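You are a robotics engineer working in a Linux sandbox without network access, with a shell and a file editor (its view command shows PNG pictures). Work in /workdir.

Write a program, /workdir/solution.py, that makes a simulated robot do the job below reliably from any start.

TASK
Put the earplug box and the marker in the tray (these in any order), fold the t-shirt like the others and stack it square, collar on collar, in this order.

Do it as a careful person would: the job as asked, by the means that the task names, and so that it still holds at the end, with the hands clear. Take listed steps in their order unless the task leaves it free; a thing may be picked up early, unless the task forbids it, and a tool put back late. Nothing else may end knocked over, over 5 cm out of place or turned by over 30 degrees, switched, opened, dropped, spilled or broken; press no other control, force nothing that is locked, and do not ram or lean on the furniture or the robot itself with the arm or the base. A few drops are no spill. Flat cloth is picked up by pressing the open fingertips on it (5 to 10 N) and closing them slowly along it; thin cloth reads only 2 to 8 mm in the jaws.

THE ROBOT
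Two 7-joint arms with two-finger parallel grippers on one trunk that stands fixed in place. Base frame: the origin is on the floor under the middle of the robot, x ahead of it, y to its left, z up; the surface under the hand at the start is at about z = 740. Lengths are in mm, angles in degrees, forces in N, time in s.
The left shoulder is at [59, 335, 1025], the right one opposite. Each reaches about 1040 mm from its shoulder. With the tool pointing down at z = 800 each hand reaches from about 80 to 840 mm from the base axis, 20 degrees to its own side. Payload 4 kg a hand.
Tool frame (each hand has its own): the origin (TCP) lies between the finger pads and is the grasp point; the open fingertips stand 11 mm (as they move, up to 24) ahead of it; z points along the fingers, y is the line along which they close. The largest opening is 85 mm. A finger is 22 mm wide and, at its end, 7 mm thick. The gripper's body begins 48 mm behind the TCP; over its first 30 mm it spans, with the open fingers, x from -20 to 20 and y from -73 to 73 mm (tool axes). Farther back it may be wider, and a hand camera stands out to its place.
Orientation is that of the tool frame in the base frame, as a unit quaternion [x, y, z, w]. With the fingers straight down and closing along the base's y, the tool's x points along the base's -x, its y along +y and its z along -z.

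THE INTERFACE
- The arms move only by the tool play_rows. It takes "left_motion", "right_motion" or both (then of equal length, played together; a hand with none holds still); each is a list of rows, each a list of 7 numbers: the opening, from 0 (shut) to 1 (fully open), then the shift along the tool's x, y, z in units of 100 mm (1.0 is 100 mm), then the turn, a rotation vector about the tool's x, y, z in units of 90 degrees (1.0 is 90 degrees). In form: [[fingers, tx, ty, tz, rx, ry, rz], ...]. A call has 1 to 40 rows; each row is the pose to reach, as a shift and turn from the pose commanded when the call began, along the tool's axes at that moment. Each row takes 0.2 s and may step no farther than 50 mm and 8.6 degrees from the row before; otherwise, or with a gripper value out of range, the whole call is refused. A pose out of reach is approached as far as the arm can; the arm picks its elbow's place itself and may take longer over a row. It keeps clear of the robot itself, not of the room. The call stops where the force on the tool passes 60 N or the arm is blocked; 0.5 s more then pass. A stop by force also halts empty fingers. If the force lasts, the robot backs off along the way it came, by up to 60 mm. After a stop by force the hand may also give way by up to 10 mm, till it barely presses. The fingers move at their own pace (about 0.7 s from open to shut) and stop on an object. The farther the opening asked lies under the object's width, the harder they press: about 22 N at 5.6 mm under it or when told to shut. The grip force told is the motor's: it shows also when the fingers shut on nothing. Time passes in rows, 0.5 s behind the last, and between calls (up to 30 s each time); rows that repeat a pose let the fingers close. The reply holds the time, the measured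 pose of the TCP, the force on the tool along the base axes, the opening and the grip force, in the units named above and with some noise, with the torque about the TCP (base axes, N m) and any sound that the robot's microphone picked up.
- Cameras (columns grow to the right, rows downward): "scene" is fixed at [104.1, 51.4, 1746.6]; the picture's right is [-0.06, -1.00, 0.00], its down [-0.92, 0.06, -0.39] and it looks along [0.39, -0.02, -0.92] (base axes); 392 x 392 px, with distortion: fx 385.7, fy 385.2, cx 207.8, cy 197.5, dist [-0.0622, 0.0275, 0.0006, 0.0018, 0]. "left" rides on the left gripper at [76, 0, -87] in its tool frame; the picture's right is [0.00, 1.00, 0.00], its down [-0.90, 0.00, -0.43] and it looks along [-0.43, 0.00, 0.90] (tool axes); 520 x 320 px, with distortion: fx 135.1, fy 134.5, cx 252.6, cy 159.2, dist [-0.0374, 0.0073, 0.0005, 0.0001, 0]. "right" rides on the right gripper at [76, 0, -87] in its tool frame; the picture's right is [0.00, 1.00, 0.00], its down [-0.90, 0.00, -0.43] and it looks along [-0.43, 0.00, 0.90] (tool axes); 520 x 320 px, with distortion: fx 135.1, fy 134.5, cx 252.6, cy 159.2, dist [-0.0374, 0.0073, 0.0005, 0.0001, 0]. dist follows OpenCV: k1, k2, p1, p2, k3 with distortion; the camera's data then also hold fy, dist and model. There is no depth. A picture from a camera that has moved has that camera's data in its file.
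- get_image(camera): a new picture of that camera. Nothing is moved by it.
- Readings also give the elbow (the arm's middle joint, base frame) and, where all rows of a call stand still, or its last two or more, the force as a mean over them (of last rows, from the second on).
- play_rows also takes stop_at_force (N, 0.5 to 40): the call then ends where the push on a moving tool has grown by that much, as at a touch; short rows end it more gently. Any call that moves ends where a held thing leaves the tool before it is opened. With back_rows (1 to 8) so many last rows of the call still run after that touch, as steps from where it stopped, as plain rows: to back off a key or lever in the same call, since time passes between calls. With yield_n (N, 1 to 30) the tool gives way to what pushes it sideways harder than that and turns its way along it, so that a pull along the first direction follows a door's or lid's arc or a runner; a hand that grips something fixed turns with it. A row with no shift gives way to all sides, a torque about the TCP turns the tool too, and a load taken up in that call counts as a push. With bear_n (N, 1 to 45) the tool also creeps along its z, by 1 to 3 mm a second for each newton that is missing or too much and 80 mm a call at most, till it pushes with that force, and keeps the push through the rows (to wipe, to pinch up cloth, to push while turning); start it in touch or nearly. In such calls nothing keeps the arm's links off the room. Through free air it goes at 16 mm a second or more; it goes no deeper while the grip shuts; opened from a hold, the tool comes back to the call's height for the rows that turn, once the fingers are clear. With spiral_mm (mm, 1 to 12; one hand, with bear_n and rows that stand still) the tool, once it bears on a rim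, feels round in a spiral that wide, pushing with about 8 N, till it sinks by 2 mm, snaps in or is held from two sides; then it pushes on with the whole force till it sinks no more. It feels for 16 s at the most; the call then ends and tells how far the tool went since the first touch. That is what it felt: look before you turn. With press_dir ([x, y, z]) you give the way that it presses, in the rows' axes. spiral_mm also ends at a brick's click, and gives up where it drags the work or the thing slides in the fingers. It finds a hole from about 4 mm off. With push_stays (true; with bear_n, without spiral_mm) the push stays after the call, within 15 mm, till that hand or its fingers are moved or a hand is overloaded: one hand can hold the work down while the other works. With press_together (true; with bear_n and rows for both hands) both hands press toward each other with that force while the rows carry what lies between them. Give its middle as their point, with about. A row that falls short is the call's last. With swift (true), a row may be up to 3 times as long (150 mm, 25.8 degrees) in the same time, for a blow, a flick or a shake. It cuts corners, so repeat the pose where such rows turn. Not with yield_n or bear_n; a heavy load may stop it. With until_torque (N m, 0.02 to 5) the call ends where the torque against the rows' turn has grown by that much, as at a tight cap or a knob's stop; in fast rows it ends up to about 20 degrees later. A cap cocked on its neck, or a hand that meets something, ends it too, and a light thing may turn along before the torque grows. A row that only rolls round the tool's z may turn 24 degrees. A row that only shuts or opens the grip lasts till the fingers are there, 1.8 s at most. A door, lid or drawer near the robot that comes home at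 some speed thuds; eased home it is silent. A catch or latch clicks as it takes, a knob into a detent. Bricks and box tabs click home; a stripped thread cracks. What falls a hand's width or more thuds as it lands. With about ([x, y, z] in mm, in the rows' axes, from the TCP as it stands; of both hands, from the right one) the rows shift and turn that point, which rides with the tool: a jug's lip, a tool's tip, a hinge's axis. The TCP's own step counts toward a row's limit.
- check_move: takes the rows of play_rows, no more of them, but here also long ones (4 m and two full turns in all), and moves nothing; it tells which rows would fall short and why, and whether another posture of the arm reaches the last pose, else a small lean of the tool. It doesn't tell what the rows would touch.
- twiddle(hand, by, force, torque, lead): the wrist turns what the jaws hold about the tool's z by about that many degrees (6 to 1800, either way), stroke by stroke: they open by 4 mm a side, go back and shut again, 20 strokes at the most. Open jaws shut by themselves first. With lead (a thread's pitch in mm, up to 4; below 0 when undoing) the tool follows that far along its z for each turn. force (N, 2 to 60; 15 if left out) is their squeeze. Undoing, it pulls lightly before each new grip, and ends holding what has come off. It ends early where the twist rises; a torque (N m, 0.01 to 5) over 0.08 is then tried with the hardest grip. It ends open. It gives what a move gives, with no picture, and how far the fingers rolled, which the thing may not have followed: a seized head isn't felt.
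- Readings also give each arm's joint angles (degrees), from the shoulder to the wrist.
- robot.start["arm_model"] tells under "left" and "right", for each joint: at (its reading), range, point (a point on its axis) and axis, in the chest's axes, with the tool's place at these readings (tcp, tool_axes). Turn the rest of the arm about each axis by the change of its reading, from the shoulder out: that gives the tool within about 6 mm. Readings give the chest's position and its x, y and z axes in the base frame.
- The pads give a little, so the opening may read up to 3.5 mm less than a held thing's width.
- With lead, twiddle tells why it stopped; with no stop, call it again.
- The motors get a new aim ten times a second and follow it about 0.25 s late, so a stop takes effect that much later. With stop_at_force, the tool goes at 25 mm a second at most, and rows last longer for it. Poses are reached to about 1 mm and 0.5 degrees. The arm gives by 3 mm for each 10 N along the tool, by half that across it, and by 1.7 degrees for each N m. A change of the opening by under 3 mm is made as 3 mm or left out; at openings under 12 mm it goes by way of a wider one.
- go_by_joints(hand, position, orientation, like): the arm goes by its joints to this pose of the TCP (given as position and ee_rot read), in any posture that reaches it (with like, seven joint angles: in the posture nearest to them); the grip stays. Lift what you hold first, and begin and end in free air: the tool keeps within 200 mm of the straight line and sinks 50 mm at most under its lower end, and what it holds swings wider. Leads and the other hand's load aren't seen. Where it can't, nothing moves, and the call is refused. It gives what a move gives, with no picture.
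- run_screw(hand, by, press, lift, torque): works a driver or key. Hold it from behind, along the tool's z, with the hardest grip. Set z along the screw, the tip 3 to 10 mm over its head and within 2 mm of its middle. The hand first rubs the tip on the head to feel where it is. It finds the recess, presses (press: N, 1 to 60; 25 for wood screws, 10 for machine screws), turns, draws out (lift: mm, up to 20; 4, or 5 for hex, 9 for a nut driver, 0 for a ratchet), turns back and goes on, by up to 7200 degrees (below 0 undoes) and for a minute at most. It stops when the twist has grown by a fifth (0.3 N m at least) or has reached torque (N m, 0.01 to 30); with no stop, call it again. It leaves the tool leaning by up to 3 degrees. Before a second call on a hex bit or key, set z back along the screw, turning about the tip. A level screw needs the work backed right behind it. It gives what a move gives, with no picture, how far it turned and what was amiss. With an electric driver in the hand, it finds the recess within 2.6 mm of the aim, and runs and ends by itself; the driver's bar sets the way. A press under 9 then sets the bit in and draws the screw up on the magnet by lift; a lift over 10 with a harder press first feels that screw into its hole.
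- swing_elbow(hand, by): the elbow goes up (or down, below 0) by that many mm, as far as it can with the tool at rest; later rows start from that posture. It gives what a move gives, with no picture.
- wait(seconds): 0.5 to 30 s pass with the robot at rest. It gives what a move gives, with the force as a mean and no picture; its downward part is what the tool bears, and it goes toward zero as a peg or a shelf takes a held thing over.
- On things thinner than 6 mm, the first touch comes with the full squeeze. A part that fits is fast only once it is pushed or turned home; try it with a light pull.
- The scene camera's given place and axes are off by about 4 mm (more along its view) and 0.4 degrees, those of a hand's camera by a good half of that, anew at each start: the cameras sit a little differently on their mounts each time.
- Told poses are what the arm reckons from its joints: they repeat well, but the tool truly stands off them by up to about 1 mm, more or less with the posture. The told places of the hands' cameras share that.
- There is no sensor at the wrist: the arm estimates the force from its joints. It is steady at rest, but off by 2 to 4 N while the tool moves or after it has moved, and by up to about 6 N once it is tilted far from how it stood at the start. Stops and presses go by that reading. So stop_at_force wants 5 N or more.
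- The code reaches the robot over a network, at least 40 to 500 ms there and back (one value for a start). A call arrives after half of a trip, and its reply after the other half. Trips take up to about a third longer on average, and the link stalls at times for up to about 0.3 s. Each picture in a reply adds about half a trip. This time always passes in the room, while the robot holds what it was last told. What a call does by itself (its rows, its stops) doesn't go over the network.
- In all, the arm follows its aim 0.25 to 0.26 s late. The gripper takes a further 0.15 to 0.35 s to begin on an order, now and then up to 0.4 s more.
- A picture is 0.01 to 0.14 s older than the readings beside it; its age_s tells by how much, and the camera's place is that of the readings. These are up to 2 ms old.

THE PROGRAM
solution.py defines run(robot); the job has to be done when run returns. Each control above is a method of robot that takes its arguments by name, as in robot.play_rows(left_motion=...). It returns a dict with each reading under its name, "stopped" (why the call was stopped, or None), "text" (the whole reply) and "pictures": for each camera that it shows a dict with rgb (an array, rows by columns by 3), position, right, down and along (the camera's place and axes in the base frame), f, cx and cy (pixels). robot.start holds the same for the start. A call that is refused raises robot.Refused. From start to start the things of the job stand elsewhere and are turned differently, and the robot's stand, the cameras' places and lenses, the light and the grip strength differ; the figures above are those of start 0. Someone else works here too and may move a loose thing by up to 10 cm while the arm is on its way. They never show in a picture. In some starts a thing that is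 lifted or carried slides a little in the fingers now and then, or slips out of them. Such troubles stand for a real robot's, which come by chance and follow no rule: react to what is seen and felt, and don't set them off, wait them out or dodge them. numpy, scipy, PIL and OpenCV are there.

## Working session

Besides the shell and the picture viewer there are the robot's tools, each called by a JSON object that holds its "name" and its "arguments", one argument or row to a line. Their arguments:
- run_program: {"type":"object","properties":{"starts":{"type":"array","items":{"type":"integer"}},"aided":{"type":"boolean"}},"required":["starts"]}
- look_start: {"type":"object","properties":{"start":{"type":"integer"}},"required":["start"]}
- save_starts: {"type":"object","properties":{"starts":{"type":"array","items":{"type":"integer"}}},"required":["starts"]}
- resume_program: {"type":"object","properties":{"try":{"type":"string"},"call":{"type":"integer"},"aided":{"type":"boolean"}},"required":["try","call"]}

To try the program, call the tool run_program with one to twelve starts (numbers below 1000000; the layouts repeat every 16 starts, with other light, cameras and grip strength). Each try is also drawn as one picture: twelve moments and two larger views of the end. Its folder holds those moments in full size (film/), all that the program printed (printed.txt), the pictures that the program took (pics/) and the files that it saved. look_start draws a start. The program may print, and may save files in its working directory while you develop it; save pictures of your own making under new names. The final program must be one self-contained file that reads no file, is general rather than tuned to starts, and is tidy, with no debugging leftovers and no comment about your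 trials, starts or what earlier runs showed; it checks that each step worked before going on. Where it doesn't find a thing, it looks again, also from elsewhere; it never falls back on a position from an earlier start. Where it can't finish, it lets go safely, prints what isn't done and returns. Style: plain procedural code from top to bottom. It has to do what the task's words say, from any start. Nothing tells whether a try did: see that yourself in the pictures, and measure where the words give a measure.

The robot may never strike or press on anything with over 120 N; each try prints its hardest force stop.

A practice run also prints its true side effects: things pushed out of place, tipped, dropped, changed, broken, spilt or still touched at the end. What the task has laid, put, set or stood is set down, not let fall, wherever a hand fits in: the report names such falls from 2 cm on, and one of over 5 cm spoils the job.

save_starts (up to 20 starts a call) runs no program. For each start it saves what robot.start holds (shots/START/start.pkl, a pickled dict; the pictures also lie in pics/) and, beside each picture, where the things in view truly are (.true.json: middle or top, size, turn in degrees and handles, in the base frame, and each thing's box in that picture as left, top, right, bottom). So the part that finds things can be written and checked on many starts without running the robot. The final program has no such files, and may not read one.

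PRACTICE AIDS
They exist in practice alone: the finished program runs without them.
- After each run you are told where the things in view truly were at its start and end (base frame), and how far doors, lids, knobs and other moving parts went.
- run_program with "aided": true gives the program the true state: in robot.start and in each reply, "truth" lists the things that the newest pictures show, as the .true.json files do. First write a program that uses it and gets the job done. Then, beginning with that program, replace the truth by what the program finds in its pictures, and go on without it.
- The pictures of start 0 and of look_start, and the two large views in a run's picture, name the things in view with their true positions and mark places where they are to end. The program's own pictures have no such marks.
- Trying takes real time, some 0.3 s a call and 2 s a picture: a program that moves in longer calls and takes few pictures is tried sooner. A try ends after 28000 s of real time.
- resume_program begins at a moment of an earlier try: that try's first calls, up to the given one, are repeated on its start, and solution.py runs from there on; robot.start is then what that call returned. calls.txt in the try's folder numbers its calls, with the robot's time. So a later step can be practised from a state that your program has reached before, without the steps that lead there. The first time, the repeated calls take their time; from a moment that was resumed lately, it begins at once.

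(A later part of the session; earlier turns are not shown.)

```bash
cd /workdir && cat runs/012_start49/log.txt | cut -c1-260
```

```text
start 49 {'dry_shirt': (331, -230, 9), 'dry_pile': (690, -750, 8), 'side2': 60, 'apart': 14}
#1 <lambda> t=2 real 2 n=7  | r [520, -480, 1030, 130, 0, 0] F[-1, -1, -1] w85.3
#2 travel/<lambda> t=7 real 4 n=22  | l [400, 280, 931, -20, 0, 0] F[2, 0, 0] w85.3
#3 survey/travel/<lambda> t=9 real 2 n=6  | r [660, -399, 1040, 99, 0, 0] F[1, 2, 0] w85.3
#4 survey/travel/<lambda> t=12 real 2 n=9  | r [610, -100, 1041, 99, 0, 0] F[-2, 1, 1] w85.3
#5 fold_left_side/travel/<lambda> t=15 real 3 n=13  | l [643, 224, 899, 10, 0, 0] F[0, 1, -1] w40.3 | r [391, -99, 900, 9, 0, 0] F[0, 1, 0] w40.8
#6 fold_left_side/take/<lambda> t=16 real 2 n=4  | l [788, 225, 882, -2, 7, -4] F[-1, 1, 0] w40.3 | r [314, 5, 881, 9, 0, 0] F[-2, 0, 0] w37.7
#7 fold_left_side/take/<lambda> t=18 real 1 n=4  | l [799, 217, 793, -2, 8, -4] F[0, 0, 0] w40.3 | r [314, 5, 793, 9, 0, 0] F[-1, 1, -1] w37.7
#8 fold_left_side/take/<lambda> t=21 real 3 n=11  | l [798, 198, 795, -2, 7, -8] F[1, 0, 1] w0.0 | r [316, -13, 794, 9, 0, 0] F[-1, 0, 2] w0.0
   NOTE pinch {'left': ('sleeve', 12.0), 'right': ('side', 12.0)}
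      elbows [451.0, 303.1, 1176.9] [246.1, -191.1, 1376.0] [ 5. 69. -8. 32.  0. 71. -6.] [ 38.  34. -18. 112.  16.  37. -57.]
#9 fold_left_side/<lambda> t=27 real 8 n=26  | l [843, -35, 811, -11, 27, -13] F[0, 2, 2] w0.0 | r [317, 36, 801, 9, 0, 0] F[-1, 0, 0] w0.0
#10 fold_left_side/release/<lambda> t=28 real 2 n=1  | l [842, -36, 808, -11, 27, -13] F[0, 2, 1] w23.9 | r [317, 38, 802, 9, 0, 0] F[-2, 0, 0] w23.9
#11 fold_left_side/release/<lambda> t=30 real 2 n=7  | l [851, -84, 910, -11, 31, -15] F[0, 1, -1] w23.9 | r [324, -13, 902, 9, 0, 0] F[-2, 0, 0] w23.9
#12 fold_left_side/travel/<lambda> t=34 real 4 n=15  | l [401, 281, 927, -20, 0, -1] F[0, -1, 0] w84.8 | r [324, -13, 900, 9, 0, 0] F[0, 1, 0] w23.9
#13 survey/travel/<lambda> t=37 real 4 n=15  | r [648, -58, 1040, 99, 3, 1] F[-1, 0, 0] w85.3
#14 survey/travel/<lambda> t=39 real 2 n=7  | r [678, -247, 1040, 99, 1, 0] F[0, 0, 1] w85.3
   NOTE left edge [[640. 141.]
 [ 30. 141.]]
      elbows [144.9, 338.1, 1437.0] [382.0, -339.0, 1294.9] [ -2.  12. -11. 113.   2.  55.  10.] [ -0.  50. -34.  30.  27. 103.  83.]
#15 fold_right_side/travel/<lambda> t=44 real 5 n=18  | l [394, -60, 898, 0, 0, 0] F[1, 1, 0] w40.3 | r [620, -620, 920, -20, 15, -10] F[0, 0, 0] w40.3
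#16 fold_right_side/take/<lambda> t=46 real 2 n=6  | l [359, -302, 882, 8, 1, -1] F[0, 2, -1] w37.2
#17 fold_right_side/take/<lambda> t=47 real 2 n=4  | l [360, -303, 793, 8, 0, 0] F[1, 0, 2] w37.2
#18 fold_right_side/take/<lambda> t=50 real 2 n=11  | l [356, -284, 794, 8, 0, 0] F[1, -1, 0] w0.0
   NOTE pinch {'left': ('side', 12.0)}
      elbows [242.9, -1.9, 1208.1] [263.1, -470.0, 1364.8] [ 62.  64.  -7.  41.   7.  75. -75.] [-33.  36. -12.  79.  13.  48.  -3.]
#19 fold_right_side/<lambda> t=52 real 2 n=5  | l [355, -281, 810, 8, 4, -30] F[1, 0, 0] w0.0
#20 fold_right_side/<lambda> t=54 real 5 n=9  | r [890, -380, 900, 8, 23, -1] F[-1, 0, 2] w40.3
#21 fold_right_side/take/<lambda> t=56 real 2 n=3  | r [851, -382, 876, 19, 23, 12] F[-1, -1, 1] w40.3
#22 fold_right_side/take/<lambda> t=59 real 2 n=4  | r [885, -365, 797, 19, 22, 12] F[-1, -1, 1] w40.3
#23 fold_right_side/take/<lambda> t=62 real 5 n=11  | r [879, -346, 798, 19, 21, 16] F[-2, 0, -1] w0.0
   NOTE pinch {'right': ('sleeve', 12.0)}
      elbows [272.0, 106.1, 1311.0] [449.9, -431.0, 1147.2] [ 48.  47. -18.  89.   2.  18. -67.] [-14.  74. -25.  29.   6.  60.  27.]
#24 fold_right_side/<lambda> t=66 real 6 n=18  | l [341, -158, 805, 8, 4, -30] F[1, 1, 1] w0.0 | r [823, 65, 813, 28, 26, 14] F[0, 0, 2] w0.0
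#25 fold_right_side/release/<lambda> t=67 real 2 n=1  | r [822, 63, 810, 28, 26, 14] F[-2, 0, 1] w23.9
#26 fold_right_side/release/<lambda> t=70 real 2 n=7  | r [816, 113, 912, 28, 29, 15] F[-2, 0, 2] w23.9
#27 fold_right_side/<lambda> t=73 real 5 n=13  | r [641, -431, 950, 20, 0, 0] F[1, -1, 0] w85.3
#28 fold_right_side/<lambda> t=75 real 3 n=4  | l [342, -159, 802, 8, 0, 0] F[0, -1, -1] w0.0
#29 fold_right_side/release/<lambda> t=76 real 2 n=1  | l [342, -159, 802, 8, 0, 0] F[0, 0, -1] w23.9
#30 fold_right_side/release/<lambda> t=78 real 2 n=7  | l [333, -109, 903, 8, 0, 0] F[0, -1, -2] w23.9
#31 fold_right_side/travel/<lambda> t=81 real 3 n=11  | l [402, 280, 929, -20, 0, 0] F[1, -1, 1] w85.3
#32 survey/travel/<lambda> t=85 real 5 n=14  | r [644, -36, 1042, 99, 4, 2] F[-1, 0, 2] w85.3
   NOTE strip [306.1 -73.    8. ] {'left': np.float64(141.0), 'right': np.float64(-141.0)} [141. 141.]
      elbows [146.9, 332.1, 1437.0] [371.1, -218.0, 1285.0] [  2.  12.  -7. 112.   2.  56.  10.] [ 21.  52. -30.  24.  25. 101.  66.]
#33 fold_in_half/travel/<lambda> t=91 real 6 n=25  | l [315, 10, 881, -82, 2, -14] F[1, 0, 0] w40.3 | r [337, -151, 880, -82, -2, 14] F[-1, -1, 0] w40.3
#34 fold_in_half/take/<lambda> t=92 real 2 n=2  | l [300, 7, 881, -82, 6, 1] F[1, -1, -1] w37.2 | r [323, -153, 880, -82, 6, 1] F[-2, 0, 1] w37.2
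#35 fold_in_half/take/<lambda> t=94 real 1 n=4  | l [310, 10, 793, -82, 6, 1] F[1, -1, 1] w37.2 | r [332, -152, 793, -82, 6, 1] F[-1, 0, 0] w37.2
#36 fold_in_half/take/<lambda> t=97 real 3 n=11  | l [329, 12, 796, -82, 14, 2] F[0, 0, -1] w0.0 | r [352, -148, 796, -82, 14, 2] F[1, 0, 0] w0.0
   NOTE pinch {'left': ('hem', 12.0), 'right': ('hem', 12.0)}
      elbows [186.1, 153.9, 1385.9] [169.0, -205.9, 1411.9] [ 56.  31.  -6. 118.  33.  30.  -7.] [  51.   23.   15.  137.    7.    8. -126.]
#37 fold_in_half/<lambda> t=100 real 5 n=11  | l [228, 4, 1075, -82, 2, -14] F[1, 0, -1] w0.0 | r [252, -168, 1074, -82, -2, 14] F[0, 0, -1] w0.0
   NOTE drawn [  79.4 -104.9    8. ] 680.0 [141. 141.]
      elbows [40.2, 342.0, 1445.1] [-39.1, -336.0, 1434.0] [ 14.  -2. -41. 101.  -8.  68.  29.] [  0. -13. -16. 110. -18.  81. -95.]
#38 fold_in_half/<lambda> t=105 real 5 n=19  | l [666, 66, 807, -82, 1, -7] F[1, -1, 0] w0.0 | r [690, -105, 808, -82, -1, 7] F[-1, -1, 1] w0.0
#39 fold_in_half/release/<lambda> t=106 real 2 n=1  | l [667, 65, 810, -82, 1, -7] F[1, 0, -1] w23.9 | r [692, -106, 810, -82, -1, 7] F[-2, 1, 1] w23.9
#40 fold_in_half/release/<lambda> t=108 real 2 n=7  | l [717, 72, 911, -82, 1, -7] F[0, 0, -1] w23.9 | r [740, -98, 910, -82, 3, 8] F[0, 0, -1] w23.9
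#41 fold_in_half/travel/<lambda> t=111 real 2 n=11  | l [399, 279, 930, -20, 0, 0] F[1, 0, 0] w85.3 | r [740, -98, 900, -82, 3, 8] F[-1, 0, 2] w23.9
#42 survey/travel/<lambda> t=117 real 5 n=25  | r [594, -33, 1040, 99, 0, 0] F[0, -1, 1] w85.3
#43 survey/travel/<lambda> t=121 real 3 n=16  | r [601, -641, 1039, 99, 0, 0] F[0, 2, 0] w85.3
#44 slide_pile/push_pile/travel/<lambda> t=127 real 6 n=29  | r [719, -943, 889, -82, 15, -36] F[1, 0, 1] w85.3
#45 slide_pile/push_pile/<lambda> t=128 real 1 n=2  | r [717, -946, 849, -83, 14, -36] F[1, 0, 0] w85.3
#46 slide_pile/push_pile/<lambda> t=129 real 1 n=2  | r [717, -946, 799, -82, 14, -36] F[0, 2, 0] w85.3
#47 slide_pile/push_pile/<lambda> t=132 real 3 n=12  | r [698, -806, 791, -82, 7, -17] F[0, -1, 0] w85.3
#48 slide_pile/push_pile/<lambda> t=134 real 1 n=3  | r [701, -830, 881, -82, 9, -20] F[-1, 1, -1] w85.3
#49 slide_pile/survey/travel/<lambda> t=139 real 6 n=26  | r [675, -641, 1039, 99, 8, -4] F[-1, 0, 0] w85.3
   NOTE pushed [ 675. -641.    8.] [ 675. -641.    8.]
      elbows [146.9, 345.0, 1436.1] [346.9, -519.0, 1268.0] [ -6.  12. -18. 112.   5.  57.   6.] [-32.  55. -35.  20.  30.  99. 120.]
#50 slide_pile/push_pile/travel/<lambda> t=146 real 7 n=29  | r [727, -820, 889, -82, 10, -24] F[-3, 1, 0] w85.3
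#51 slide_pile/push_pile/<lambda> t=147 real 1 n=2  | r [729, -821, 850, -82, 10, -24] F[0, 0, 1] w85.3
#52 slide_pile/push_pile/<lambda> t=148 real 2 n=2  | r [728, -819, 792, -82, 8, -23] F[0, 2, 1] w85.3
#53 slide_pile/push_pile/<lambda> t=154 real 7 n=26  | r [629, -521, 785, -82, 0, 0] F[-1, 0, 0] w85.3
#54 slide_pile/push_pile/<lambda> t=155 real 2 n=4  | r [633, -545, 880, -82, 0, 0] F[-1, 1, 0] w85.3
#55 slide_pile/survey/travel/<lambda> t=161 real 6 n=25  | r [581, -372, 1040, 99, 0, 0] F[0, 1, 0] w85.3
   NOTE pushed [ 581. -372.    8.] [ 581. -372.    8.]
      elbows [146.9, 345.0, 1436.1] [290.8, -488.1, 1339.1] [ -6.  12. -18. 112.   5.  57.   6.] [-32.  42. -65.  62.  38.  96.  78.]
#56 survey/travel/<lambda> t=163 real 3 n=10  | r [594, -33, 1040, 99, 0, 0] F[2, 0, 1] w85.3
   NOTE packet [594.3 -32.5   8. ] [141. 141.] -180.0 180.0
      elbows [146.9, 345.0, 1436.1] [380.0, -243.9, 1283.9] [ -6.  12. -18. 112.   5.  57.   6.] [ 16.  53. -55.  33.  43. 106.  55.]
#57 turn_onto_pile/travel/<lambda> t=167 real 5 n=14  | l [448, -54, 851, 8, 0, 0] F[0, 0, -2] w49.9 | r [715, -157, 880, 8, 0, 0] F[0, 0, -1] w49.9
#58 turn_onto_pile/take/<lambda> t=169 real 3 n=4  | l [453, -186, 881, 8, 8, 10] F[-2, 0, 0] w49.9 | r [712, -154, 881, 8, -1, 9] F[-2, 1, -1] w49.9
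     !! left hand out of reach, approached as far as the arm can: row 4 (row 4: the arm would meet the other arm; short by 5.0 mm and 0.0 degrees) [56.7, 58.4, -6.0, 39.2, 16.6, 87.3, -69.9] [-0.7, 64.3, -46.7, 36.5, 32.4, 86.4, -16.4]
#59 turn_onto_pile/take/<lambda> t=171 real 2 n=4  | l [466, -174, 796, 8, 8, 11] F[1, -1, 1] w49.9 | r [710, -141, 793, 8, -2, 9] F[-1, 1, 0] w49.9
#60 turn_onto_pile/take/<lambda> t=174 real 4 n=11  | l [462, -152, 801, 8, 7, 21] F[0, -1, -1] w0.0 | r [708, -117, 799, 8, -3, 20] F[0, 0, 0] w0.0
   NOTE pinch {'left': ('packet', 12.0), 'right': ('packet', 12.0)}
      elbows [272.0, -1.0, 1174.8] [453.0, -380.0, 1168.0] [ 58.  69.  -2.  33.  19.  93. -69.] [ -6.  71. -51.  46.  29.  72. -15.]
#61 turn_onto_pile/<lambda> t=177 real 6 n=14  | l [452, -103, 1113, 8, 20, -62] F[-1, 2, 2] w0.0 | r [703, -67, 1114, 8, 16, 7] F[1, 0, 0] w0.0
   NOTE flip 0
      elbows [254.7, 452.9, 1377.0] [365.8, -260.0, 1305.0] [-30.  34. -82. 113. -25.   4. -16.] [ 14.  49. -43.  23.  36.  96. -22.]
#62 turn_onto_pile/<lambda> t=182 real 7 n=18  | l [456, -555, 1061, 8, 23, -72] F[1, 1, 2] w0.0 | r [704, -519, 1061, 8, 24, -7] F[1, 1, 1] w0.0
   NOTE flip 1
      elbows [299.9, 50.0, 1227.0] [255.1, -496.1, 1359.0] [ 50.  62. -35.  52. -36.  -7. -14.] [-39.  38. -48.  62.  36.  67.   4.]
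#63 turn_onto_pile/<lambda> t=186 real 6 n=14  | l [416, -295, 852, 8, 9, -29] F[1, 0, 0] w0.0 | r [669, -261, 854, 8, 5, 1] F[0, 0, 1] w0.0
   NOTE flip 2
      elbows [195.0, 60.0, 1318.1] [380.0, -410.9, 1286.0] [ 65.  46.  14.  80. -36.  30. -38.] [-13.  52. -42.  69.  36.  66. -21.]
#64 turn_onto_pile/release/<lambda> t=187 real 2 n=1  | r [668, -260, 853, 8, 5, 1] F[0, 1, 1] w32.0
#65 turn_onto_pile/release/<lambda> t=189 real 3 n=8  | r [660, -198, 953, 8, 5, 0] F[1, 0, -1] w32.0
#66 turn_onto_pile/<lambda> t=191 real 3 n=8  | r [753, -520, 948, 0, 6, -2] F[0, 1, 0] w84.8
#67 turn_onto_pile/<lambda> t=193 real 2 n=4  | l [418, -296, 853, 8, 14, 2] F[-1, 1, 0] w0.0
#68 turn_onto_pile/release/<lambda> t=194 real 2 n=1  | l [417, -294, 853, 8, 14, 2] F[0, 0, 0] w32.0
#69 turn_onto_pile/release/<lambda> t=196 real 2 n=7  | l [409, -235, 952, 8, 14, 2] F[0, 0, -1] w32.0
#70 turn_onto_pile/<lambda> t=200 real 4 n=13  | l [398, 280, 930, -20, 0, 0] F[0, -1, -1] w85.3
   NOTE laid [ 580.5916121  -371.74442083    8.        ]
      elbows [136.0, 283.0, 1436.1] [412.2, -464.0, 1212.9] [ 36.  12.  33. 114.  -8.  57.  21.] [-20.  64. -36.  18.  34.  95.   9.]
#71 slide_pile/push_pile/travel/<lambda> t=203 real 4 n=15  | r [532, -190, 889, 98, 3, -20] F[0, 2, 1] w84.8
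#72 slide_pile/push_pile/<lambda> t=204 real 1 n=2  | r [535, -190, 849, 98, 3, -20] F[0, 1, 1] w84.8
#73 slide_pile/push_pile/<lambda> t=205 real 1 n=2  | r [535, -190, 787, 98, 3, -20] F[1, 1, 0] w84.8
#74 slide_pile/push_pile/<lambda> t=212 real 6 n=29  | r [648, -600, 785, 98, 2, -20] F[-1, 2, 0] w84.8
#75 slide_pile/push_pile/<lambda> t=213 real 2 n=4  | r [645, -575, 881, 98, 3, -20] F[1, 1, 0] w84.8
#76 slide_pile/survey/travel/<lambda> t=215 real 3 n=8  | r [690, -750, 1040, 99, 16, -11] F[1, 1, 1] w84.8
   NOTE pushed [ 690. -750.    8.] [ 690. -750.    8.]
      elbows [136.0, 283.0, 1436.1] [327.0, -566.8, 1248.1] [ 36.  12.  33. 114.  -8.  57.  20.] [-40.  59. -51.  18.  48.  90. 124.]
   NOTE end [ 690. -750.    8.]
      elbows [136.0, 283.0, 1436.1] [327.0, -566.8, 1248.1] [ 36.  12.  33. 114.  -8.  57.  20.] [-40.  59. -51.  18.  48.  90. 124.]
wall 249.67084336280823
```

```bash
cd /workdir && for k in 17 65; do echo "=== $k"; sed -n '/NOTE packet/,$p' runs/012_start$k/log.txt | cut -c1-230; done; cat dev/kin.py; cat dev/fake.py; cat dev/show.py
```

```text
=== 17
   NOTE packet [586.6 -33.8   8. ] [141. 141.] -180.0 180.0
      elbows [145.0, 341.9, 1437.0] [358.1, -240.1, 1308.2] [ -4.  12. -15. 112.   3.  56.   8.] [ 18.  48. -40.  37.  29. 101.  58.]
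#57 turn_onto_pile/travel/<lambda> t=172 real 5 n=14  | l [442, -54, 849, 8, 0, 0] F[1, 0, 2] w50.4 | r [704, -160, 880, 8, 0, 0] F[1, -2, 0] w50.4
#58 turn_onto_pile/take/<lambda> t=176 real 5 n=4  | l [428, -194, 878, 8, 20, 12] F[1, 1, 2] w50.4 | r [705, -155, 880, 8, -1, 9] F[2, -1, 0] w50.4
#59 turn_onto_pile/take/<lambda> t=179 real 3 n=4  | l [459, -176, 799, 8, 21, 12] F[0, 0, 2] w50.4 | r [703, -142, 795, 8, -1, 9] F[2, -1, -2] w50.4
#60 turn_onto_pile/take/<lambda> t=182 real 4 n=11  | l [454, -152, 803, 8, 18, 29] F[1, 1, 1] w0.0 | r [699, -118, 799, 8, -4, 26] F[3, -3, 0] w0.0
   NOTE pinch {'left': ('packet', 12.0), 'right': ('packet', 12.0)}
      elbows [307.0, -1.1, 1104.9] [444.0, -380.0, 1191.1] [ 54.  80. -59.  31.  81. 109. -86.] [ -6.  67. -37.  49.   8.  68.  -5.]
#61 turn_onto_pile/<lambda> t=186 real 6 n=15  | l [444, -103, 1115, 8, 20, -62] F[0, -1, 1] w0.0 | r [695, -69, 1114, 8, 15, 7] F[2, -1, -1] w0.0
   NOTE flip 0
      elbows [394.0, 494.9, 1221.0] [351.0, -246.1, 1317.1] [ -24.   63. -110.  115.   95.   38. -122.] [ 17.  46. -24.  24.  20.  95. -19.]
#62 turn_onto_pile/<lambda> t=191 real 7 n=18  | l [455, -554, 1058, 8, 24, -72] F[1, -3, 2] w0.0 | r [704, -519, 1060, 8, 24, -7] F[0, 0, -2] w0.0
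   NOTE flip 1
      elbows [376.2, 65.0, 1110.0] [255.0, -449.0, 1377.9] [  42.   79.  -86.   52.  129.   28. -132.] [-30.  33. -26.  63.  18.  62.  14.]
#63 turn_onto_pile/<lambda> t=194 real 5 n=13  | l [418, -294, 853, 8, 9, -29] F[0, -1, 2] w0.0 | r [669, -261, 852, 8, 5, 0] F[2, -1, 0] w0.0
   NOTE flip 2
      elbows [430.1, 172.9, 1150.0] [369.9, -359.9, 1308.2] [  25.   74.  -84.   78.   89.   61. -114.] [ -4.  48. -22.  69.  20.  62. -12.]
#64 turn_onto_pile/release/<lambda> t=196 real 2 n=1  | r [669, -259, 853, 8, 5, 1] F[1, -2, -1] w32.0
#65 turn_onto_pile/release/<lambda> t=198 real 3 n=7  | r [660, -200, 953, 8, 5, 1] F[2, -2, 0] w32.0
#66 turn_onto_pile/<lambda> t=200 real 4 n=8  | r [752, -520, 950, 0, 7, -2] F[2, -1, 0] w85.2
#67 turn_onto_pile/<lambda> t=202 real 2 n=4  | l [418, -294, 853, 8, 14, 2] F[1, 0, 2] w0.0
#68 turn_onto_pile/release/<lambda> t=203 real 1 n=1  | l [417, -296, 853, 8, 15, 2] F[0, 1, 1] w32.0
#69 turn_onto_pile/release/<lambda> t=206 real 3 n=8  | l [409, -236, 954, 8, 14, 2] F[0, 1, 1] w32.0
#70 turn_onto_pile/<lambda> t=210 real 5 n=13 stopped in row 13 (left hand): the arm was blocked (forearm on something outside); the commanded pose is now the measured one | l [396, 206, 936, -15, 4, 0] F[0, 0, 1] w85.2
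     !! the left forearm leant on something, up to 32 N [-24.6, 68.2, -115.8, 111.1, 63.1, 104.9, -79.8] [-18.1, 61.8, -18.3, 19.3, 16.7, 92.8, 11.8]
     !! hardest press of base, trunk or arm so far: 31 N [-24.6, 68.2, -115.8, 111.1, 63.1, 104.9, -79.8] [-18.1, 61.8, -18.3, 19.3, 16.7, 92.8, 11.8]
     !! stops so far: 1 [-24.6, 68.2, -115.8, 111.1, 63.1, 104.9, -79.8] [-18.1, 61.8, -18.3, 19.3, 16.7, 92.8, 11.8]
#71 let_go/<lambda> t=211 real 2 n=1  | l [396, 206, 936, -15, 4, 0] F[0, 0, 2] w85.2 | r [753, -519, 951, 0, 7, -2] F[0, 0, -1] w85.2
     !! hardest press of base, trunk or arm so far: 31 N [-24.6, 68.1, -115.7, 111.1, 63.1, 104.8, -79.8] [-18.3, 60.8, -18.4, 21.5, 16.8, 91.1, 11.4]
     !! stops so far: 1 [-24.6, 68.1, -115.7, 111.1, 63.1, 104.8, -79.8] [-18.3, 60.8, -18.4, 21.5, 16.8, 91.1, 11.4]
wall 230.30955004692078
=== 65
   NOTE packet [524.5 -25.5   8. ] [141. 141.] -180.0 180.0
      elbows [142.1, 322.8, 1436.9] [384.1, -296.8, 1290.8] [  9.  11.   0. 112.   0.  56.  12.] [  8.  52. -78.  54.  52. 104.  37.]
#57 turn_onto_pile/travel/<lambda> t=180 real 5 n=14  | l [378, -46, 851, 8, 0, 0] F[0, 0, 0] w49.7 | r [643, -151, 881, 8, 0, 0] F[2, 1, 1] w49.7
#58 turn_onto_pile/take/<lambda> t=181 real 2 n=4  | l [398, -182, 880, 8, -2, 9] F[0, 0, 1] w49.9 | r [643, -147, 881, 8, -1, 9] F[2, 0, -1] w49.7
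#59 turn_onto_pile/take/<lambda> t=183 real 2 n=4  | l [396, -168, 794, 8, -1, 9] F[0, -1, 1] w49.7 | r [641, -133, 793, 8, -1, 9] F[1, 1, 2] w49.7
#60 turn_onto_pile/take/<lambda> t=186 real 4 n=11  | l [391, -145, 799, 8, -3, 20] F[0, 1, 0] w0.0 | r [637, -109, 800, 8, -3, 20] F[4, 0, -2] w0.0
   NOTE pinch {'left': ('packet', 12.0), 'right': ('packet', 12.0)}
      elbows [254.0, 1.1, 1201.8] [436.0, -438.8, 1179.2] [ 60.  65.   3.  42.   5.  92. -67.] [-15.  69. -65.  67.  43.  66. -31.]
#61 turn_onto_pile/<lambda> t=191 real 6 n=14  | l [381, -95, 1114, 8, 20, -62] F[-1, 2, -6] w0.0 | r [634, -62, 1113, 8, 13, 7] F[2, 0, 0] w0.0
   NOTE flip 0
      elbows [240.1, 478.1, 1376.0] [348.8, -312.1, 1329.8] [-36.  34. -97. 124. -66.  -7.  21.] [  5.  44. -63.  42.  45.  94. -36.]
#62 turn_onto_pile/<lambda> t=195 real 6 n=17  | l [454, -537, 1058, 8, 23, -72] F[0, 3, -6] w0.0 | r [707, -502, 1061, 8, 25, -6] F[0, -1, 1] w0.0
   NOTE flip 1
      elbows [364.0, 82.0, 1177.0] [262.9, -533.8, 1332.0] [ 41.  70. -66.  57. -51. -20.  27.] [-43.  44. -66.  63.  51.  72.  -4.]
#63 turn_onto_pile/<lambda> t=199 real 5 n=13  | l [416, -278, 852, 8, 9, -29] F[0, 0, -2] w0.0 | r [668, -242, 853, 8, 5, 1] F[-1, 0, 0] w0.0
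   NOTE flip 2
      elbows [393.9, 179.0, 1231.0] [399.9, -439.1, 1248.1] [  26.   61.  -64.   82. -108.  -45.   68.] [-16.  59. -59.  68.  51.  73. -30.]
#64 turn_onto_pile/release/<lambda> t=200 real 2 n=1  | r [668, -242, 853, 8, 5, 1] F[-2, 0, 0] w32.0
#65 turn_onto_pile/release/<lambda> t=202 real 3 n=7  | r [660, -183, 953, 8, 5, 0] F[2, 2, -1] w32.0
#66 turn_onto_pile/<lambda> t=205 real 3 n=8  | r [751, -503, 950, 0, 6, -2] F[1, 0, 3] w85.1
#67 turn_onto_pile/<lambda> t=207 real 2 n=4  | l [417, -278, 853, 8, 7, 1] F[-1, 1, 1] w0.0
#68 turn_onto_pile/release/<lambda> t=208 real 2 n=1  | l [416, -278, 853, 8, 6, 1] F[0, 1, 1] w32.0
#69 turn_onto_pile/release/<lambda> t=211 real 3 n=8  | l [407, -218, 954, 8, 6, 1] F[-1, 1, -2] w32.0
#70 turn_onto_pile/<lambda> t=214 real 5 n=12 stopped in row 12 (left hand): the arm was blocked (upper arm on something outside); the commanded pose is now the measured one | l [394, 228, 946, -27, 3, 1] F[0, -1, 0] w85.1
     !! the left upper arm leant on something, up to 177 N [-38.9, 36.2, -88.8, 110.9, -138.1, -72.3, 143.0] [-21.0, 64.5, -53.4, 20.5, 49.2, 96.1, 4.1]
     !! hardest press of base, trunk or arm so far: 174 N [-38.9, 36.2, -88.8, 110.9, -138.1, -72.3, 143.0] [-21.0, 64.5, -53.4, 20.5, 49.2, 96.1, 4.1]
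     !! stops so far: 1 [-38.9, 36.2, -88.8, 110.9, -138.1, -72.3, 143.0] [-21.0, 64.5, -53.4, 20.5, 49.2, 96.1, 4.1]
#71 let_go/<lambda> t=215 real 1 n=1  | l [394, 229, 946, -27, 3, 1] F[1, 1, -1] w84.9 | r [751, -500, 952, 0, 6, -2] F[1, 0, 0] w85.1
     !! the left upper arm leant on something, up to 37 N [-38.6, 36.2, -88.8, 110.9, -138.0, -72.4, 142.8] [-21.0, 64.5, -53.5, 20.7, 49.1, 96.0, 4.0]
     !! hardest press of base, trunk or arm so far: 174 N [-38.6, 36.2, -88.8, 110.9, -138.0, -72.4, 142.8] [-21.0, 64.5, -53.5, 20.7, 49.1, 96.0, 4.0]
     !! stops so far: 1 [-38.6, 36.2, -88.8, 110.9, -138.0, -72.4, 142.8] [-21.0, 64.5, -53.5, 20.7, 49.1, 96.0, 4.0]
wall 239.45766067504883
import numpy as np, pickle
from scipy.spatial.transform import Rotation as Rot
D=pickle.load(open('/workdir/shots/0/start.pkl','rb'))
M=D['arm_model']; CH=np.array([0,0,1024.8])
def fk(h,q):
    m=M[h]; R=np.eye(3); t=np.zeros(3); pts=[]; axs=[]
    for i in range(7):
        p=np.array(m['point'][i]); a=np.array(m['axis'][i]); a=a/np.linalg.norm(a)
        pts.append(R@p+t+CH); axs.append(R@a)
        Ri=Rot.from_rotvec(a*np.radians(q[i]-m['at'][i])).as_matrix()
        t=t+R@(p-Ri@p); R=R@Ri
    return R@np.array(m['tcp'])+t+CH, R@np.array(m['tool_axes']).T, np.array(pts), np.array(axs)
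def tool(yaw=0.0, tilt=0.0, toward=0.0):
    down = Rot.from_euler("z", yaw, degrees=True) * Rot.from_quat([0, 1, 0, 0])
    a = np.radians(toward)
    return Rot.from_rotvec(np.radians(tilt) * np.array([np.sin(a), -np.cos(a), 0])) * down
if __name__=='__main__':
    print(fk('left',[30.9, 44.6, -45.9, 83.1, 33.3, 66.9, 88.9])[0], fk('right',[-48.5, 66.4, -106.5, 47.7, 82.2, 117.2, 175.3])[0])
    print(tool(0,30,0).as_matrix())

SH={'left':np.array([59.,335,1025]),'right':np.array([59.,-335,1025])}
def ik_all(h,p,R,n=72):
    """all swivel solutions by numeric continuation from the start posture"""
    out=[]
    from scipy.optimize import least_squares
    q=np.array(M[h]['at'],float)
    w=np.array(p)-309.5*R.as_matrix()[:,2]; s=SH[h]; d=np.linalg.norm(w-s)
    if d>734: return d,[]
    e=(w-s)/d; a=(420.8**2-314.4**2+d*d)/(2*d); r=np.sqrt(420.8**2-a*a)
    up=np.array([0,0,1.])-e*e[2]; up/=np.linalg.norm(up); side=np.cross(up,e)*(1 if h=='left' else -1)
    for sw in (0,20,40,60,80):
        el=s+a*e+r*(np.cos(np.radians(sw))*up+np.sin(np.radians(sw))*side)
        def f(q):
            P,Rm,pts,_=fk(h,q)
            return np.r_[P-p,300*Rot.from_matrix(Rm@R.as_matrix().T).as_rotvec(),0.5*(pts[3]-el)]
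        q=least_squares(f,q,max_nfev=40).x
        out.append((sw,np.round((q+180)%360-180).astype(int).tolist()))
    return d,out
"""kinematics-free stand-in: checks row limits and runs through the code"""
import sys,pickle,json,runpy,numpy as np,os
from scipy.spatial.transform import Rotation as Rot
class Refused(Exception): pass
class Fake:
    Refused=Refused
    def __init__(s,i):
        s.start=pickle.load(open(f'/workdir/shots/{i}/start.pkl','rb')); s.r=dict(s.start); s.r['text']=''; s.r['stopped']=None
    def play_rows(s,**k):
        s.r=dict(s.r)
        for h in ('left','right'):
            if h+'_motion' not in k: continue
            m=np.array(k[h+'_motion']); assert len(m)<=40
            q=np.vstack([np.zeros(7),m]); R=Rot.from_rotvec(q[:,4:]*np.pi/2)
            assert np.linalg.norm(np.diff(q[:,1:4],axis=0),axis=1).max()<=.5,'step'
            assert np.degrees((R[:-1].inv()*R[1:]).magnitude()).max()<=8.6,'turn'
            R0=Rot.from_quat(s.r[h+'_ee_rot'])
            s.r[h+'_position']=(s.r[h+'_position']+R0.apply(m[-1,1:4]*100)).tolist(); s.r[h+'_ee_rot']=(R0*R[-1]).as_quat().tolist()
            s.r[h+'_gripper_width']=max(3,m[-1,0]*85)
        s.r['time_s']+=.2*len(m)+.7
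        return s.r
    def get_image(s,camera): return s.r
os.makedirs('/tmp/fake',exist_ok=True); os.chdir('/tmp/fake')
for i in sys.argv[1:]:
    if os.path.exists('log.txt'): os.remove('log.txt')
    f=Fake(int(i)); runpy.run_path('/workdir/solution.py')['run'](f) if 0 else None
    g={}; exec(compile(open('/workdir/solution.py').read(),'solution.py','exec'),g); g['run'](f)
    print(i,f.r['time_s'],open('log.txt').read()[-700:] if 'Traceback' in open('log.txt').read() else '')
import sys,glob,os; sys.path.insert(0,'/workdir/dev')
from vis import *
# usage: show.py run cols item...   item = 041_scene (raw) or o:039_left (top-down), f:03 film
run=glob.glob('/workdir/runs/'+sys.argv[1])[0]; cols=int(sys.argv[2]); ims=[]
box=dict(x0=230,x1=1080,y0=-750,y1=250,s=1.6)
z=746
def find(n):
    g=glob.glob(f'{run}/**/{n}.png',recursive=True)
    return g[0] if g else '/workdir/shots/0/pics/000_scene.png'
for it in sys.argv[3:]:
    if it.startswith('box='):
        v=[float(a) for a in it[4:].split(',')]; box=dict(zip(('x0','x1','y0','y1','s'),v)); continue
    if it.startswith('z='): z=float(it[2:]); continue
    if it.startswith('run='): run=glob.glob('/workdir/runs/'+it[4:])[0]; continue
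    if it.startswith('o:'): im=ortho(load(find(it[2:])),z=z,**box)
    elif it.startswith('f:'): im=cv2.imread(glob.glob(f'{run}/film/{it[2:]}*')[0])
    else: im=cv2.imread(find(it))
    cv2.putText(im,run.split('_')[-1]+' '+it,(5,im.shape[0]-6),0,.45,(255,255,255)); ims.append(im)
H=max(i.shape[0] for i in ims);W=max(i.shape[1] for i in ims)
ims=[cv2.resize(i,None,fx=min(H/i.shape[0],W/i.shape[1]),fy=min(H/i.shape[0],W/i.shape[1]),interpolation=cv2.INTER_CUBIC)[:H,:W] for i in ims]
ims=[np.pad(i,((0,H-i.shape[0]),(0,W-i.shape[1]),(0,0))) for i in ims]
while len(ims)%cols: ims.append(ims[0]*0)
cv2.imwrite('/tmp/s.png',np.vstack([np.hstack(ims[r:r+cols]) for r in range(0,len(ims),cols)]))
```

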